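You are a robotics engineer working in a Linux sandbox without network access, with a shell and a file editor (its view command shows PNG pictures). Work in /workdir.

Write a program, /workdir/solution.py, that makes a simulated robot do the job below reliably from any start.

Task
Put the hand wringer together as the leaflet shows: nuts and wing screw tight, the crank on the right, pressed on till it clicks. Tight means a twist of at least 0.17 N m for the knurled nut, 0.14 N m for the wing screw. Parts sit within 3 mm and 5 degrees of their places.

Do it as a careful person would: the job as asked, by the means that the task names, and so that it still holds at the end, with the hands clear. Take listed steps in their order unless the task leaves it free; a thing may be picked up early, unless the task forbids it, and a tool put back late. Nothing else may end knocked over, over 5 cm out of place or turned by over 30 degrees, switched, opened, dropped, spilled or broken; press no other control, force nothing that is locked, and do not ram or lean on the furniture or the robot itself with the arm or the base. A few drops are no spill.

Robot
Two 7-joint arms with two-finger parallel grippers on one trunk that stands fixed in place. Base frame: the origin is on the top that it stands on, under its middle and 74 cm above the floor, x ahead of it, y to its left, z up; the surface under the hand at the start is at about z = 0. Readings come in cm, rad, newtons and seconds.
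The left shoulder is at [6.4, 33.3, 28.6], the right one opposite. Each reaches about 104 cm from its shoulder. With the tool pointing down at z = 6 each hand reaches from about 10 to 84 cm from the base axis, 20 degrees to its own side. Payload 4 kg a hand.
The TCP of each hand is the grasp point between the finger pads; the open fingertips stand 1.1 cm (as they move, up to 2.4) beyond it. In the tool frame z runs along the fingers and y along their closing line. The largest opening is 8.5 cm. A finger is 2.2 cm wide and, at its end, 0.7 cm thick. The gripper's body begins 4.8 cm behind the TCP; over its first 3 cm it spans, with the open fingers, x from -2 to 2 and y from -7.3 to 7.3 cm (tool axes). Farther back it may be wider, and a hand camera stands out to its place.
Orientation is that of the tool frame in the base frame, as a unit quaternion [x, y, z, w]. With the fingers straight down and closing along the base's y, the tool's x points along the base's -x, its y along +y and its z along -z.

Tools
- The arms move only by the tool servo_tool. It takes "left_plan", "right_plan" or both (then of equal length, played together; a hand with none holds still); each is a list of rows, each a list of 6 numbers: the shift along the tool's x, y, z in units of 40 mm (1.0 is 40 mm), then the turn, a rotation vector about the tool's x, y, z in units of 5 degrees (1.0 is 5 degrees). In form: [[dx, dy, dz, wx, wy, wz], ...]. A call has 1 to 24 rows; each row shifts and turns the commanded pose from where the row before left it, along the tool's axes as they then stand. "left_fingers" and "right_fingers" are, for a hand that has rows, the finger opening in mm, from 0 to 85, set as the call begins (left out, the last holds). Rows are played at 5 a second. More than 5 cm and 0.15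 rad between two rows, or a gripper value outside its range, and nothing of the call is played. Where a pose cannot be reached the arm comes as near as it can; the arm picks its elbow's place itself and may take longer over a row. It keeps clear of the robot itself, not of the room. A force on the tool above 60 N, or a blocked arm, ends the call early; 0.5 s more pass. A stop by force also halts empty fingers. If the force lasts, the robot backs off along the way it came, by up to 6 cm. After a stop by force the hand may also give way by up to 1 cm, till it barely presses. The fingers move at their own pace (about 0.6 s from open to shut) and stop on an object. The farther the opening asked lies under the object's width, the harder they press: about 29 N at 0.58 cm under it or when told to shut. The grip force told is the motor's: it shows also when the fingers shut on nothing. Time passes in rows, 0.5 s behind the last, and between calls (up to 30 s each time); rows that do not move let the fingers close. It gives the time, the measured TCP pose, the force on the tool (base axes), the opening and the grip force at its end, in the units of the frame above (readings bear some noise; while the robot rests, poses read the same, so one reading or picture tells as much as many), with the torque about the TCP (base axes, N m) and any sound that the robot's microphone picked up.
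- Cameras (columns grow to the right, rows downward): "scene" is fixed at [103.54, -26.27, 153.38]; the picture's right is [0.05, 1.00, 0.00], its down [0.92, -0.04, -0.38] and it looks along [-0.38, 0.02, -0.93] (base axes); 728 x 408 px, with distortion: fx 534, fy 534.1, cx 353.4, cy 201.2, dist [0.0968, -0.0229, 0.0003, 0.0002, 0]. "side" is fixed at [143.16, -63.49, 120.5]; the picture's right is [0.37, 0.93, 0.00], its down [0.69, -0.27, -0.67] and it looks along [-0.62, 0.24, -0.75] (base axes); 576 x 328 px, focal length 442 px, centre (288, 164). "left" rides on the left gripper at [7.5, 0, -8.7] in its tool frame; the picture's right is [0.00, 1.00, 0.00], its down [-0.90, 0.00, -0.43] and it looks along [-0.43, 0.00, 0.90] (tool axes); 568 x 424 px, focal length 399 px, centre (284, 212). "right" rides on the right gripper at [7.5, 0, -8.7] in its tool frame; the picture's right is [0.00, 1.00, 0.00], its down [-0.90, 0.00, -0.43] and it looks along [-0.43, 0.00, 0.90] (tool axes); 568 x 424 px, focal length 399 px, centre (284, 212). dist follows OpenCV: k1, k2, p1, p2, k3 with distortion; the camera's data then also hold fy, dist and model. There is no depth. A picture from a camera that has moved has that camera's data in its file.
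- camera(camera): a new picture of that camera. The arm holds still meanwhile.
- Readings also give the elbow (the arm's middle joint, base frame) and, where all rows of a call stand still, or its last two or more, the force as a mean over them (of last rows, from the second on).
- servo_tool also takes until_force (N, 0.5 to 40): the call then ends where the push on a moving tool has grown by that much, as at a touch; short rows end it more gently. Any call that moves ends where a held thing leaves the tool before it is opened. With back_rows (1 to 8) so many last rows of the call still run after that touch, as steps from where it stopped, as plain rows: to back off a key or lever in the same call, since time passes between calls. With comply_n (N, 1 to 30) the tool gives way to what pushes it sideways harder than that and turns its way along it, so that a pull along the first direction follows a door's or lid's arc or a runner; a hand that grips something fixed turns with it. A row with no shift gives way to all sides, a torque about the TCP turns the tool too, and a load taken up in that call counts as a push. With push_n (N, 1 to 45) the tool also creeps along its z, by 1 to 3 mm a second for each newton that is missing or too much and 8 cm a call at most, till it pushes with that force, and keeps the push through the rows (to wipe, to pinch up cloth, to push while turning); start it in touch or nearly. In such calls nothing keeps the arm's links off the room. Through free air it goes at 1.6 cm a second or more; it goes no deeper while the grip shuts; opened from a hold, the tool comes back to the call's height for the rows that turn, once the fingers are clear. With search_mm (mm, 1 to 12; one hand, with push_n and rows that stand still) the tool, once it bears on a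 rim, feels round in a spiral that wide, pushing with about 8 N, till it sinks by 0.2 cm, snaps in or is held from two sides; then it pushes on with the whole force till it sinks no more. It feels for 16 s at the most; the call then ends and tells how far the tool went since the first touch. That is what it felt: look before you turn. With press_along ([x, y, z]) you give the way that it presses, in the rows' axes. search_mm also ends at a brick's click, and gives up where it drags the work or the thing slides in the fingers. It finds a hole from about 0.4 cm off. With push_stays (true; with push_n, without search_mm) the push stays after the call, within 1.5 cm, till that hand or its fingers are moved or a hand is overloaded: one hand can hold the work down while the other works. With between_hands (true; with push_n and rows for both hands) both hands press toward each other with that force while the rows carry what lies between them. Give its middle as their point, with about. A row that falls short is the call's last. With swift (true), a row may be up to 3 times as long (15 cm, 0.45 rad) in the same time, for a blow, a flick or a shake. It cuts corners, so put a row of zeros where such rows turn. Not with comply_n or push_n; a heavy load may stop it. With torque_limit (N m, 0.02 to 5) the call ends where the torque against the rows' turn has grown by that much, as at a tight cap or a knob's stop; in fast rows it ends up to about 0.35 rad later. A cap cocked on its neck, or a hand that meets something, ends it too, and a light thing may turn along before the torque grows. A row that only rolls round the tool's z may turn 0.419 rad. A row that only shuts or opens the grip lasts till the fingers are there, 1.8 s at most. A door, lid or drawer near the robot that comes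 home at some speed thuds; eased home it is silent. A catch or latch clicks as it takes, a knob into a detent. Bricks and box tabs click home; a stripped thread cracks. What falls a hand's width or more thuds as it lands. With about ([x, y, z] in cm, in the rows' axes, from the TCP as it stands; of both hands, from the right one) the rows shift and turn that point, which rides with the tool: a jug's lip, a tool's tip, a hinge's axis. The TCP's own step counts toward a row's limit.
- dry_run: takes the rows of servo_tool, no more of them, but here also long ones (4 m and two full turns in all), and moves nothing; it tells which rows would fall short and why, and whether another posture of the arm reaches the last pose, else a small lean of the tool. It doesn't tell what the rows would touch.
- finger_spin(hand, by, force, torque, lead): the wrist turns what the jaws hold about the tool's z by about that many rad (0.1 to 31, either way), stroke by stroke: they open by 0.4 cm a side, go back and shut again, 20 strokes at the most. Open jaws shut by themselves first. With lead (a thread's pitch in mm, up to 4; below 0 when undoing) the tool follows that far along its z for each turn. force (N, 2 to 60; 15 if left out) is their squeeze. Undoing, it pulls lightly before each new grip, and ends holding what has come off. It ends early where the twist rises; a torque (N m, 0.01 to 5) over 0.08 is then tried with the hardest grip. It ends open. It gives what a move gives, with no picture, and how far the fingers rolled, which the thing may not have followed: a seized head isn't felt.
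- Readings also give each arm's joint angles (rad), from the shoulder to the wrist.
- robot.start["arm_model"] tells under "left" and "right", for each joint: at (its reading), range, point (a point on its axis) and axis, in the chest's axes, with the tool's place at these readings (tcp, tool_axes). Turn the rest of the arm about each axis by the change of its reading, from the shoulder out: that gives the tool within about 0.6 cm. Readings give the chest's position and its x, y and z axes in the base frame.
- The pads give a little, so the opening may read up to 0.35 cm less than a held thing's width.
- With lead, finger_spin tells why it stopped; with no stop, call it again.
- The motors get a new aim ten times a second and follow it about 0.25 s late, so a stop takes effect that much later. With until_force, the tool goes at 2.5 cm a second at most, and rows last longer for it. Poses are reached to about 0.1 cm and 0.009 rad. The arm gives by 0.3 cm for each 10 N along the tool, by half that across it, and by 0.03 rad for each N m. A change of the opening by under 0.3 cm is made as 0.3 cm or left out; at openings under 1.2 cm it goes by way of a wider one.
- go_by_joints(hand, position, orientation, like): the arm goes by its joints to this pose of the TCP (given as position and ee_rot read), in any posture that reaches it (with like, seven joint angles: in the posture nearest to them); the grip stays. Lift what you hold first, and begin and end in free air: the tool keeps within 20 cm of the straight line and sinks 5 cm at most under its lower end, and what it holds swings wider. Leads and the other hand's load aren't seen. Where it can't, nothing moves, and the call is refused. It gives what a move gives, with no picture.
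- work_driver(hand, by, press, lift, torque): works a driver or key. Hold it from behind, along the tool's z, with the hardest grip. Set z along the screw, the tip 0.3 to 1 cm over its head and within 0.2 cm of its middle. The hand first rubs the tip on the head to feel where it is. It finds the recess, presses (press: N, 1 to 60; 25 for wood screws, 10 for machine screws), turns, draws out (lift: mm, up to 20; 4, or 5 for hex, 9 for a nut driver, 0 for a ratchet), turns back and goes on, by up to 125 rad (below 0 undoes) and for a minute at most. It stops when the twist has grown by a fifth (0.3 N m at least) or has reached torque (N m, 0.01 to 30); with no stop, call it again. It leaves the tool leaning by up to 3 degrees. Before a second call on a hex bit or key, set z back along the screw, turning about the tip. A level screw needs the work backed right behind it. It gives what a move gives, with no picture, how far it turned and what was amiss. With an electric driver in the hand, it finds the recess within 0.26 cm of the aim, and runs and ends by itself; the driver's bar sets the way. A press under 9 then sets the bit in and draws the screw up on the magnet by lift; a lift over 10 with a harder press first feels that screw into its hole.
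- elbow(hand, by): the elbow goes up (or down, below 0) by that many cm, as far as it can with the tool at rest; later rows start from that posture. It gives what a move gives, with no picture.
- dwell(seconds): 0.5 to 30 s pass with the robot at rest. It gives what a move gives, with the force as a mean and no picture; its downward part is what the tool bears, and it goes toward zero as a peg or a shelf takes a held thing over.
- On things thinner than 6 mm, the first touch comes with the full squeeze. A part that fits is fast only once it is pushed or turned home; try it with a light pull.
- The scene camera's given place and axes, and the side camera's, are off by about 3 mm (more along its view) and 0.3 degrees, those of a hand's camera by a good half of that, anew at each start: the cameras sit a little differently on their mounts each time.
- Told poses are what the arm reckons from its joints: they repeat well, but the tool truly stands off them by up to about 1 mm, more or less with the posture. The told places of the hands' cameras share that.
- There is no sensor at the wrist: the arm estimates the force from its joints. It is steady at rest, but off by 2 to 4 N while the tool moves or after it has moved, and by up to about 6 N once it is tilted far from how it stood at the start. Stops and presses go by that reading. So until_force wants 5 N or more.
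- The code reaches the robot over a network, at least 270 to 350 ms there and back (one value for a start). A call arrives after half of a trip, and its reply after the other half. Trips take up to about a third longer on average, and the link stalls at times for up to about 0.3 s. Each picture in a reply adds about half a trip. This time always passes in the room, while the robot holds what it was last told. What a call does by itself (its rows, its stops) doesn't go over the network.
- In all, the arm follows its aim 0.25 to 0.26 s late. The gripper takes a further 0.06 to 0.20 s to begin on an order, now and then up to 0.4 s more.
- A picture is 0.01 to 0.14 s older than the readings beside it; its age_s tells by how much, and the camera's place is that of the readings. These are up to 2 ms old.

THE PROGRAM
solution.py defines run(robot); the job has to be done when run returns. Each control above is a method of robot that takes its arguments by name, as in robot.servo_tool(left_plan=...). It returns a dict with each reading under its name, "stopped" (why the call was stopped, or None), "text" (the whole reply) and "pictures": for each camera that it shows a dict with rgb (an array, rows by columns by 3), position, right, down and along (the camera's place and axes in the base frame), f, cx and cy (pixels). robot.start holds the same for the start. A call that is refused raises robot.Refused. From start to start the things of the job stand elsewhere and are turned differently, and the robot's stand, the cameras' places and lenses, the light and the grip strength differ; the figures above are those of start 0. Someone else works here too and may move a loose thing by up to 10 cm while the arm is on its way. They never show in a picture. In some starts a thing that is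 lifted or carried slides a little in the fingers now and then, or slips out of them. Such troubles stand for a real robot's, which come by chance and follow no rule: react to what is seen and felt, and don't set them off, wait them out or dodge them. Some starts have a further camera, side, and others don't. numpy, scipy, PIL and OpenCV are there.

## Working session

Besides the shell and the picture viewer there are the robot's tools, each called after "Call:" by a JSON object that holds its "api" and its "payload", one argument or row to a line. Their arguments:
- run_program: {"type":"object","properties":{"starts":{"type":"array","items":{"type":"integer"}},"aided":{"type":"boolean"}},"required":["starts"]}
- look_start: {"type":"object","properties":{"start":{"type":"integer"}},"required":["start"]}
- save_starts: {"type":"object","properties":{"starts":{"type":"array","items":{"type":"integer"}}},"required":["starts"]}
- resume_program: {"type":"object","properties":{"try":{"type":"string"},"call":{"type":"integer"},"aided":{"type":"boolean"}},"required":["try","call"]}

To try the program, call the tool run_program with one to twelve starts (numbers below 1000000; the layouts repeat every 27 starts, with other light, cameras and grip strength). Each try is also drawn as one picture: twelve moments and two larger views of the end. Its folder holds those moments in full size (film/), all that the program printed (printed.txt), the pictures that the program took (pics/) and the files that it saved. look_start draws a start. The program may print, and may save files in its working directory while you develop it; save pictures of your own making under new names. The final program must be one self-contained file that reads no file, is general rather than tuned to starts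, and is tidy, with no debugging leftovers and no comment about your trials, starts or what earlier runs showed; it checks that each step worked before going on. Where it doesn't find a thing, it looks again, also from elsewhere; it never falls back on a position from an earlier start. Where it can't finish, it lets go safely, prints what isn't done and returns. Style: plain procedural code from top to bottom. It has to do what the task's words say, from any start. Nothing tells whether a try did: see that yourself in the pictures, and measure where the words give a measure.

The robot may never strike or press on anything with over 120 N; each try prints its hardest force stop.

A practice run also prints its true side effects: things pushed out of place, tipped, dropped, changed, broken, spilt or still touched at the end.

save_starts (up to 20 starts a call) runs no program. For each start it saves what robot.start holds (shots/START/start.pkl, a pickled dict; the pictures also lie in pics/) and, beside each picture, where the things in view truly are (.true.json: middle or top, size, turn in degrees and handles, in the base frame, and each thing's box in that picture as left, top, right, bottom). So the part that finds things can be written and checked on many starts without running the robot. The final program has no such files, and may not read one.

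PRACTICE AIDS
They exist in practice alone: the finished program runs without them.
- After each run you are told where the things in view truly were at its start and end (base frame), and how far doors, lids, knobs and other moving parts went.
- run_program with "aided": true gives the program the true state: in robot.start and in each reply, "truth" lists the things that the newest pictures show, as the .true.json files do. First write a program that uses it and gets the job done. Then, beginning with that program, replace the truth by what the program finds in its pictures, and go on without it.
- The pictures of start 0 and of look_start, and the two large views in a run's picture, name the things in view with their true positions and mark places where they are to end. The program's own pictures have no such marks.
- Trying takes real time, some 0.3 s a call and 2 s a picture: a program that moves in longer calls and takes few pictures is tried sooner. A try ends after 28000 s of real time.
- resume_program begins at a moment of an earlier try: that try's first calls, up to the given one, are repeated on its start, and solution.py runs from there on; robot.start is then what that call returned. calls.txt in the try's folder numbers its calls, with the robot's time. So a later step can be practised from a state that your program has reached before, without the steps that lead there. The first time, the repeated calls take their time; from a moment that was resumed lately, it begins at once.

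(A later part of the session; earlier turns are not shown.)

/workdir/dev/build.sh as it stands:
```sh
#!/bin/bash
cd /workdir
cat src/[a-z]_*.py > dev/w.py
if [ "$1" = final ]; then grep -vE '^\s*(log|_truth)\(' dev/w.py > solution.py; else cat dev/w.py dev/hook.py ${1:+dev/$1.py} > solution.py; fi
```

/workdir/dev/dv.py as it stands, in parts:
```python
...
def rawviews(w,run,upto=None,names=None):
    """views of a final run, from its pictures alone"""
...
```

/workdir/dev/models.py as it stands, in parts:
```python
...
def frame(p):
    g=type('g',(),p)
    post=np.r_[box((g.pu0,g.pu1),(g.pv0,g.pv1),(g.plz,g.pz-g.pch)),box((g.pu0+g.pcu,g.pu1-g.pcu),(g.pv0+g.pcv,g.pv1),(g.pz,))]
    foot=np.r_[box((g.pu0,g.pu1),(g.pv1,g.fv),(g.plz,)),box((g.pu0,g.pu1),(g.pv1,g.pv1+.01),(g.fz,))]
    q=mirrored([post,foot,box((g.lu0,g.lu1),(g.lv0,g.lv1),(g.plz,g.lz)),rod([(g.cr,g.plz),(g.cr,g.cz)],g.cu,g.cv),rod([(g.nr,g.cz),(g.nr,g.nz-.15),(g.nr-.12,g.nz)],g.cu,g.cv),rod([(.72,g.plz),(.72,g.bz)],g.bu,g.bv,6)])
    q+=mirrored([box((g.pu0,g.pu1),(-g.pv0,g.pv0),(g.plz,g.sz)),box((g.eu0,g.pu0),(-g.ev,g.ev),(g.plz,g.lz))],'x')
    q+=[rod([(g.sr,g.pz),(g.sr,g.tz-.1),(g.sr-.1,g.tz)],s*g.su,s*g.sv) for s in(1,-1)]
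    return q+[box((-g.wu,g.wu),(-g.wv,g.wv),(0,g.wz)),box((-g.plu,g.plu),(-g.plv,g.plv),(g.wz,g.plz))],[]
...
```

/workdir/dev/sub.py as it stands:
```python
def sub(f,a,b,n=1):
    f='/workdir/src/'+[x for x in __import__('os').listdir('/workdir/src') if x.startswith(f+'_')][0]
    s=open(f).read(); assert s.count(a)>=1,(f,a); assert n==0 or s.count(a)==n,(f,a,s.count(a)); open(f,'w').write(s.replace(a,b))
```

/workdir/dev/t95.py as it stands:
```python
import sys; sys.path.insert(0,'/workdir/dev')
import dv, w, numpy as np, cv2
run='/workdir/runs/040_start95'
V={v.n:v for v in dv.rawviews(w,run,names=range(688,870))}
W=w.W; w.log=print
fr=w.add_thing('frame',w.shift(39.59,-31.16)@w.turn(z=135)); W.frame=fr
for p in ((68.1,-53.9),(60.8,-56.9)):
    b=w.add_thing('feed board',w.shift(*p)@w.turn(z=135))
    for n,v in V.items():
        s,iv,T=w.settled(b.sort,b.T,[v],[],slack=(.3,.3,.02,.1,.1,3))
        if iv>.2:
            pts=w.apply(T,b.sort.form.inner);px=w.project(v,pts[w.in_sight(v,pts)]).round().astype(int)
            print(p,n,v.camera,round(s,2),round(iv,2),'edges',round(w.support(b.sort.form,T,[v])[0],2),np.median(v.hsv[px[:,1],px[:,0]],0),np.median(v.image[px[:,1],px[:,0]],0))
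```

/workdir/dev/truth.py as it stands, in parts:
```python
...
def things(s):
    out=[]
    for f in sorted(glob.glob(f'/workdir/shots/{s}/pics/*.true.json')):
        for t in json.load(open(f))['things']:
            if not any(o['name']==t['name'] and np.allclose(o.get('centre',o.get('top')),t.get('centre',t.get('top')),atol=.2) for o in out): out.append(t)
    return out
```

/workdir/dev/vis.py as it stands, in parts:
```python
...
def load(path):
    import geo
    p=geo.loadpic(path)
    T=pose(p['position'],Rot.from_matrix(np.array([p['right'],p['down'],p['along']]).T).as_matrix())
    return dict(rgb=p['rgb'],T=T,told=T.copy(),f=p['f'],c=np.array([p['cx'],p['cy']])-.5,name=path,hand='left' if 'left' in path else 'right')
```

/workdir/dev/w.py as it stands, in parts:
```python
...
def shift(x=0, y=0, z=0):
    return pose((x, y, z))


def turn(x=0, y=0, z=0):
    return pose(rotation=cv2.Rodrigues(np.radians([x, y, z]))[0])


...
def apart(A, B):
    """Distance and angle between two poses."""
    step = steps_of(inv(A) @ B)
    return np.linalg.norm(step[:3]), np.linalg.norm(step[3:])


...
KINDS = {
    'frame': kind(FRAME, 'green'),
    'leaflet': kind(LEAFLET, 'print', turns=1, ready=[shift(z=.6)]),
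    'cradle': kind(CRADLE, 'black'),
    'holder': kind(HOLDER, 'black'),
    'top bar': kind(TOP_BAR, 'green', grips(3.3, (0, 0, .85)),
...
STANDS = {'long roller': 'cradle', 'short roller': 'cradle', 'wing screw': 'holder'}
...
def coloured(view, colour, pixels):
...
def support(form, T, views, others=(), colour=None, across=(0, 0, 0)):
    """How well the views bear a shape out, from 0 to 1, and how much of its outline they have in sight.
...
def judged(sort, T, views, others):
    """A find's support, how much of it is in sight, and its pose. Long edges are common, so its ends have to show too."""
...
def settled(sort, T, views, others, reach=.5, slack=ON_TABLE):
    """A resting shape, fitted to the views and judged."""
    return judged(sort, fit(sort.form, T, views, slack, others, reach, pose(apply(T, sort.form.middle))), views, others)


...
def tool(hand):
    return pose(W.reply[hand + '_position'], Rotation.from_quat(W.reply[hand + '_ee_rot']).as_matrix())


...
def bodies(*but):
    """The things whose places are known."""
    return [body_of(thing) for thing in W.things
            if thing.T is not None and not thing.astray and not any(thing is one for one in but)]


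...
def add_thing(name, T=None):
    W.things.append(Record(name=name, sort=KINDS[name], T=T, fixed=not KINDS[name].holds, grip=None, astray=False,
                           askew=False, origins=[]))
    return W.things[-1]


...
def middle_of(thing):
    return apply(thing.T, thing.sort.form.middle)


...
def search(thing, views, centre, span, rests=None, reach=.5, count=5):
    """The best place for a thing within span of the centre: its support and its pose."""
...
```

```bash
timeout 560 bash -c 'while [ ! -f /tmp/bash_jobs.1000/919d9c981f34/rc ]; do sleep 5; done'; wc -l /tmp/col.log; cd /workdir; cat > dev/colsum.py <<'E'
import pickle,glob,numpy as np,collections
np.set_printoptions(precision=2,suppress=True,linewidth=190)
tot=collections.Counter();bad=collections.defaultdict(list);stock=collections.defaultdict(list)
for f in sorted(glob.glob('/tmp/col_0*.pkl')):
    run=f.split('start')[1][:-4]
    for r in pickle.load(open(f,'rb')):
        if r[1]=='stock': stock[r[0]].append((round(float(r[2]),2),run)); continue
        name,n,s,e,iv,z,hsv,rgb=r
        if e>.62 and iv>.6 and len(hsv)>5:
            tot[name]+=1
            if s<.4: bad[name].append((run,n,s,e,z,np.median(hsv,0),np.median(rgb,0)))
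for k in tot:
    print('==',k,tot[k],len(bad[k]),collections.Counter(b[0] for b in bad[k]).most_common(8),'stock',sorted(stock[k])[:4])
    for b in bad[k][::max(1,len(bad[k])//7)][:8]: print('    ',b[0],b[1],f'{b[2]:.2f} {b[3]:.2f} z{b[4]:.0f}',b[5],b[6].round())
E
python3 dev/colsum.py
```

```text
36 /tmp/col.log
== top bar 446 24 [('96', 6), ('101', 4), ('94', 4), ('68', 3), ('71', 3), ('100', 3), ('74', 1)] stock [(0.8, '71'), (0.8, '74'), (0.85, '88'), (0.86, '79')]
     68 370 0.30 0.78 z33 [174.63   0.13   1.19] [191. 203. 175.]
     71 334 0.37 0.80 z33 [172.59   0.15   1.11] [177. 194. 167.]
     74 526 0.26 0.91 z36 [109.97   0.04   1.  ] [253. 253. 234.]
     100 340 0.16 0.78 z33 [185.9    0.1    1.04] [218. 228. 202.]
     101 433 0.08 0.79 z33 [210.01   0.1    1.13] [231. 232. 215.]
     94 341 0.05 0.72 z33 [214.17   0.1    1.24] [245. 243. 234.]
     96 324 0.01 0.77 z33 [207.85   0.06   1.07] [213. 219. 210.]
     96 435 0.17 0.79 z33 [114.96   0.08   0.96] [177. 190. 162.]
== feed board 1607 45 [('95', 13), ('88', 6), ('74', 5), ('81', 5), ('101', 5), ('96', 4), ('72', 2), ('69', 1)] stock [(0.37, '74'), (0.62, '96'), (0.63, '95'), (0.66, '96')]
     69 385 0.16 0.64 z31 [56.16  0.19  0.92] [171. 163. 145.]
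     74 424 0.20 0.99 z18 [83.34  0.21  1.17] [254. 248. 175.]
     81 195 0.35 0.98 z39 [76.77  0.16  1.21] [255. 252. 193.]
     88 405 0.00 0.76 z32 [228.68   0.04   0.74] [149. 139. 130.]
     101 348 0.24 0.62 z40 [45.81  0.2   1.12] [237. 212. 163.]
     95 326 0.00 0.70 z35 [222.94   0.02   0.79] [133. 123. 115.]
     95 722 0.04 0.88 z36 [60.34  0.11  1.  ] [255. 254. 217.]
     96 392 0.07 0.98 z33 [72.41  0.06  1.01] [255. 255. 210.]
== long roller 207 0 [] stock [(0.7, '96'), (0.77, '71'), (0.79, '88'), (0.81, '102')]
== short roller 428 18 [('94', 3), ('69', 2), ('100', 2), ('102', 2), ('72', 1), ('74', 1), ('79', 1), ('83', 1)] stock [(0.7, '71'), (0.7, '80'), (0.7, '81'), (0.74, '79')]
     69 144 0.39 0.71 z39 [34.39  0.12  0.38] [73. 61. 42.]
     72 228 0.40 0.80 z39 [34.15  0.13  0.34] [59. 48. 35.]
     79 142 0.40 0.69 z40 [27.64  0.15  0.38] [79. 59. 41.]
     84 143 0.37 0.68 z39 [28.97  0.16  0.34] [58. 46. 29.]
     90 147 0.39 0.68 z39 [34.63  0.08  0.35] [66. 56. 40.]
     100 156 0.38 0.63 z37 [32.49  0.12  0.4 ] [78. 72. 61.]
     102 169 0.32 0.62 z32 [32.63  0.11  0.41] [85. 73. 63.]
     94 147 0.39 0.69 z37 [27.    0.1   0.41] [83. 75. 66.]
== drip pan 104 0 [] stock [(0.59, '75'), (0.6, '90'), (0.61, '79'), (0.61, '81')]
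== pressure bar 239 0 [] stock [(0.41, '96'), (0.57, '95'), (0.6, '100'), (0.7, '83')]
== crank 1032 9 [('87', 2), ('73', 1), ('80', 1), ('83', 1), ('90', 1), ('101', 1), ('92', 1), ('95', 1)] stock [(0.62, '81'), (0.64, '79'), (0.73, '98'), (0.75, '90')]
     73 38 0.38 0.78 z40 [134.16   0.13   0.84] [130. 146. 121.]
     80 383 0.31 0.88 z15 [139.8    0.14   1.1 ] [147. 160. 133.]
     83 38 0.30 0.80 z39 [129.32   0.11   0.81] [135. 149. 129.]
     87 38 0.28 0.74 z39 [135.06   0.1    0.87] [175. 181. 155.]
     90 36 0.35 0.83 z39 [135.25   0.15   0.69] [120. 139. 117.]
     101 793 0.36 0.75 z6 [23.16  0.27  0.77] [158. 123.  94.]
     87 38 0.33 0.77 z40 [137.5    0.1    0.88] [176. 183. 159.]
     92 37 0.34 0.79 z39 [136.61   0.11   1.04] [183. 194. 169.]
== pressure block 1516 2 [('76', 1), ('87', 1)] stock [(0.49, '81'), (0.54, '71'), (0.54, '80'), (0.56, '79')]
     76 235 0.29 0.66 z16 [27.56  0.08  0.64] [105.  45.  38.]
     87 137 0.36 0.63 z21 [5.46 0.33 0.91] [206. 144. 131.]
== spring 1560 1 [('100', 1)] stock [(0.61, '89'), (0.67, '80'), (0.72, '81'), (0.73, '75')]
     100 164 0.02 0.66 z32 [116.09   0.13   0.26] [49. 50. 39.]
== thrust pad 1457 15 [('80', 6), ('102', 2), ('97', 2), ('74', 1), ('83', 1), ('100', 1), ('101', 1), ('95', 1)] stock [(0.66, '81'), (0.7, '80'), (0.73, '79'), (0.78, '71')]
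     74 37 0.29 0.95 z39 [33.88  0.29  1.15] [251. 213. 159.]
     80 296 0.35 0.67 z50 [22.8   0.17  0.79] [116.  82.  70.]
     80 304 0.36 0.70 z50 [22.82  0.16  0.78] [126.  90.  76.]
     80 312 0.37 0.72 z50 [22.46  0.17  0.8 ] [114.  80.  65.]
     100 37 0.25 1.00 z39 [36.    0.25  1.16] [233. 204. 156.]
     102 38 0.35 0.96 z40 [33.35  0.29  1.21] [233. 191. 148.]
     95 41 0.27 0.91 z41 [34.13  0.26  1.3 ] [242. 213. 165.]
     97 260 0.40 0.92 z33 [36.28  0.36  1.22] [233. 185. 129.]
== knurled nut 1968 10 [('74', 3), ('87', 3), ('70', 1), ('81', 1), ('101', 1), ('92', 1)] stock [(0.62, '80'), (0.64, '81'), (0.69, '71'), (0.7, '98')]
     70 384 0.19 0.84 z23 [52.84  0.06  1.13] [215. 219. 202.]
     74 336 0.22 0.86 z18 [227.6    0.1    1.12] [254. 253. 253.]
     74 368 0.20 0.91 z18 [216.57   0.13   1.2 ] [254. 253. 252.]
     74 400 0.24 0.91 z18 [216.18   0.13   1.23] [254. 254. 248.]
     81 441 0.25 0.90 z18 [217.17   0.05   1.23] [254. 253. 247.]
     87 38 0.08 0.84 z39 [168.57   0.05   1.22] [254. 253. 228.]
     101 469 0.24 0.86 z18 [229.89   0.07   1.16] [255. 254. 254.]
     87 38 0.10 0.83 z40 [158.56   0.06   1.22] [254. 252. 228.]
== bearing block 601 0 [] stock [(0.51, '81'), (0.61, '80'), (0.62, '71'), (0.62, '96')]
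== wing screw 590 0 [] stock [(0.59, '75'), (0.64, '73'), (0.65, '81'), (0.65, '87')]
```

```bash
cd /workdir/dev; python3 - <<'E'
from sub import sub
sub('e','''    Black parts may gleam, so their edges alone can vouch for them. A view that has misled is not taken again."""''',
'''    Light may wash a colour out, so clear edges alone can vouch for a thing. A view that has misled is not taken again."""''')
sub('e','''            if one.sort.colour == 'black':
                score = max(score, support(one.sort.form, T, [view], bodies(one))[0] - .2)
''','''            score = max(score, judged(one.sort, T, [view], bodies(one), by_colour=False)[0] - .25)
''')
sub('c','''def judged(sort, T, views, others):''','''def judged(sort, T, views, others, by_colour=True):''')
sub('c','''    score, in_view = support(sort.form, T, views, others, sort.colour)
''','''    score, in_view = support(sort.form, T, views, others, sort.colour if by_colour else None)
''')
sub('c','''FINGER_COLOUR = ''','''WASHED_OUT = {'brass': 'glare', 'wood': 'burnt'}
FINGER_COLOUR = ''')
sub('c','''        return view.printed[rows, columns]
''','''        return view.printed[rows, columns]
    burnt = view.image[rows, columns, 0] > 247
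    if colour == 'burnt':
        return burnt & (view.image[rows, columns, 2] < 240)
''')
sub('c','''    last = last + 12 * (view.image[rows, columns, 0] > 247)
''','''    last = last + 12 * burnt
''')
sub('c','''coloured(view, colour, pixels) | (colour == 'brass') & coloured(view, 'glare', pixels))''','''coloured(view, colour, pixels) | coloured(view, WASHED_OUT.get(colour, colour), pixels))''')
E
cd ..; cat src/[a-z]_*.py > dev/w.py; python3 dev/t95.py | awk '{print $1,$2,$3,$5,$8}' | head -22 | tr '\n' ';'; python3 dev/t87.py | tail -33 | head -3
cat > dev/colstudy2.py <<'E'
import sys; sys.path.insert(0,'/workdir/dev')
import dv, w, numpy as np, pickle, os
W=w.W; rng=np.random.default_rng(0)
for run in sys.argv[1:]:
    V=[v for v in dv.rawviews(w,run) if v.camera in w.HANDS and v.n>0]
    W.frame=w.add_thing('frame',w.shift(39.59,-31.16)@w.turn(z=135))
    close=[v for v in V if v.n<53][:9]
    out=[]
    for name,sort in w.KINDS.items():
        for _ in range((name in w.PAIRS)+1 if sort.holds else 0):
            t=w.add_thing(name)
            s,T=w.search(t,close,W.frame.T[:2,3],58)
            t.T=T if s>.55 else None
            out.append((name,'stock',s))
            if t.T is not None and t.T[2,3]>2 and name in w.STANDS: w.add_thing(w.STANDS[name],w.shift(z=-t.T[2,3])@t.T)
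        if name=='feed board':
            t=w.add_thing(name); out.append(('third board','stock',w.search(t,close,W.frame.T[:2,3],58)[0])); W.things.pop()
    def both(t,T,v):
        s,iv,T2=w.settled(t.sort,T,[v],w.bodies(t),slack=(.3,.3,.02,.1,.1,3))
        return s,max(s,w.judged(t.sort,T2,[v],w.bodies(t),False)[0]-.25),iv,T2
    for t in W.things:
        if not t.sort.holds or t.T is None: continue
        for v in V:
            if v.tool[2,3]>14 or np.linalg.norm((v.tool[:3,3]-w.middle_of(t))[:2])>12: continue
            s,s2,iv,T=both(t,t.T,v)
            if iv<.3 or w.support(t.sort.form,T,[v],w.bodies(t))[0]<.55: continue
            out.append((t.name,0.,s,s2,iv,0.))
            for d in (1,1,2,2,4,8):
                a=rng.uniform(0,7);s,s2,iv,T2=both(t,w.shift(d*np.cos(a),d*np.sin(a))@T,v)
                out.append((t.name,d,s,s2,iv,w.apart(T,T2)[0]))
    pickle.dump(out,open('/tmp/col2_'+os.path.basename(run)+'.pkl','wb'))
    print(run,flush=True)
E
export OMP_NUM_THREADS=1 OPENBLAS_NUM_THREADS=1; for s in 038_start74 039_start81 039_start88 040_start95 040_start96 040_start101 040_start94 039_start80 038_start72 040_start100; do echo /workdir/runs/$s; done | timeout 560 xargs -P 2 -n 1 python3 dev/colstudy2.py | wc -l
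```

```text
(68.1, -53.9) 691 1.0 1.0;(68.1, -53.9) 694 0.82 0.82;(68.1, -53.9) 697 0.92 0.92;(68.1, -53.9) 700 0.99 0.99;(68.1, -53.9) 704 0.99 0.99;(68.1, -53.9) 709 1.0 1.0;(68.1, -53.9) 712 1.0 1.0;(68.1, -53.9) 715 0.73 0.73;(68.1, -53.9) 719 0.79 0.99;(68.1, -53.9) 722 0.87 0.87;(68.1, -53.9) 726 0.98 0.98;(68.1, -53.9) 729 0.97 0.97;(68.1, -53.9) 740 0.99 0.99;(68.1, -53.9) 743 0.99 0.99;(68.1, -53.9) 767 0.98 0.98;(68.1, -53.9) 774 0.72 0.73;(68.1, -53.9) 780 0.62 0.98;(68.1, -53.9) 801 0.99 0.99;(68.1, -53.9) 804 1.0 1.0;(68.1, -53.9) 807 0.99 0.99;(68.1, -53.9) 811 0.97 0.97;(68.1, -53.9) 827 0.16 0.22;  check bearing block 0.5 0.78 [ 0.01 -0.08  0.02 -0.37  0.01  0.  ]
  check bearing block 0.48 0.78 [ 0.01  0.02  0.01 -0.05  0.01  0.  ]
True True []
10
```

```bash
cd /workdir; cat > dev/colsum2.py <<'E'
import pickle,glob,numpy as np,collections
R=collections.defaultdict(list);stock=collections.defaultdict(list)
for f in sorted(glob.glob('/tmp/col2_0*.pkl')):
    for r in pickle.load(open(f,'rb')):
        if r[1]=='stock': stock[r[0]].append(round(float(r[2]),2))
        else: R[r[0]].append(r[1:])
print('boards',sorted(stock['feed board']),'third',sorted(stock['third board']))
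for k,r in R.items():
    d,s,s2,iv,err=np.array(r).T
    t=d==0;f=(d>0)&(err>.5)&(iv>.2);g=f&(iv>.6)
    print(f'{k:15} in place n={t.sum()} alarm old {(s[t]<.4).sum()} new {(s2[t]<.4).sum()} | displaced n={f.sum()} accepted old {(s[f]>.4).sum()} new {(s2[f]>.4).sum()} | neighbour not noticed of {g.sum()}: old {(s[g]>=.2).sum()} new {(s2[g]>=.2).sum()}')
E
python3 dev/colsum2.py
```

```text
boards [0.54, 0.69, 0.94, 0.94, 0.95, 0.96, 0.96, 0.96, 0.97, 0.97, 0.97, 0.97, 0.97, 0.97, 0.98, 0.98, 0.98, 0.98, 0.98, 0.98] third [0.0, 0.12, 0.15, 0.18, 0.18, 0.19, 0.19, 0.2, 0.23, 0.54]
top bar         in place n=18 alarm old 0 new 0 | displaced n=94 accepted old 11 new 11 | neighbour not noticed of 21: old 5 new 5
feed board      in place n=42 alarm old 2 new 0 | displaced n=220 accepted old 42 new 42 | neighbour not noticed of 135: old 77 new 77
long roller     in place n=10 alarm old 0 new 0 | displaced n=53 accepted old 13 new 13 | neighbour not noticed of 5: old 2 new 2
short roller    in place n=10 alarm old 0 new 0 | displaced n=58 accepted old 36 new 36 | neighbour not noticed of 4: old 2 new 2
drip pan        in place n=10 alarm old 0 new 0 | displaced n=47 accepted old 9 new 9 | neighbour not noticed of 41: old 25 new 25
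pressure bar    in place n=12 alarm old 0 new 0 | displaced n=69 accepted old 9 new 9 | neighbour not noticed of 45: old 40 new 40
crank           in place n=91 alarm old 2 new 1 | displaced n=489 accepted old 75 new 77 | neighbour not noticed of 361: old 108 new 134
pressure block  in place n=46 alarm old 0 new 0 | displaced n=244 accepted old 6 new 6 | neighbour not noticed of 205: old 65 new 65
spring          in place n=58 alarm old 0 new 0 | displaced n=329 accepted old 18 new 18 | neighbour not noticed of 309: old 50 new 55
thrust pad      in place n=42 alarm old 0 new 0 | displaced n=164 accepted old 11 new 11 | neighbour not noticed of 136: old 19 new 19
knurled nut     in place n=84 alarm old 5 new 0 | displaced n=454 accepted old 9 new 9 | neighbour not noticed of 393: old 53 new 53
bearing block   in place n=25 alarm old 0 new 0 | displaced n=136 accepted old 11 new 12 | neighbour not noticed of 124: old 47 new 47
wing screw      in place n=39 alarm old 0 new 0 | displaced n=205 accepted old 11 new 11 | neighbour not noticed of 158: old 43 new 43
```

```bash
cd /workdir; dev/build.sh final; python3 dev/lint.py; diff dev/final_v3.py solution.py; cp solution.py dev/final_v4.py
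```

```text
400a401
> WASHED_OUT = {'brass': 'glare', 'wood': 'burnt'}
454a456,458
>     burnt = view.image[rows, columns, 0] > 247
>     if colour == 'burnt':
>         return burnt & (view.image[rows, columns, 2] < 240)
457c461
<     last = last + 12 * (view.image[rows, columns, 0] > 247)
---
>     last = last + 12 * burnt
540c544
<                 tinted += list(coloured(view, colour, pixels) | (colour == 'brass') & coloured(view, 'glare', pixels))
---
>                 tinted += list(coloured(view, colour, pixels) | coloured(view, WASHED_OUT.get(colour, colour), pixels))
615c619
< def judged(sort, T, views, others):
---
> def judged(sort, T, views, others, by_colour=True):
617c621
<     score, in_view = support(sort.form, T, views, others, sort.colour)
---
>     score, in_view = support(sort.form, T, views, others, sort.colour if by_colour else None)
1304c1308
<     Black parts may gleam, so their edges alone can vouch for them. A view that has misled is not taken again."""
---
>     Light may wash a colour out, so clear edges alone can vouch for a thing. A view that has misled is not taken again."""
1309,1310c1313
<             if one.sort.colour == 'black':
<                 score = max(score, support(one.sort.form, T, [view], bodies(one))[0] - .2)
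---
>             score = max(score, judged(one.sort, T, [view], bodies(one), by_colour=False)[0] - .25)
```

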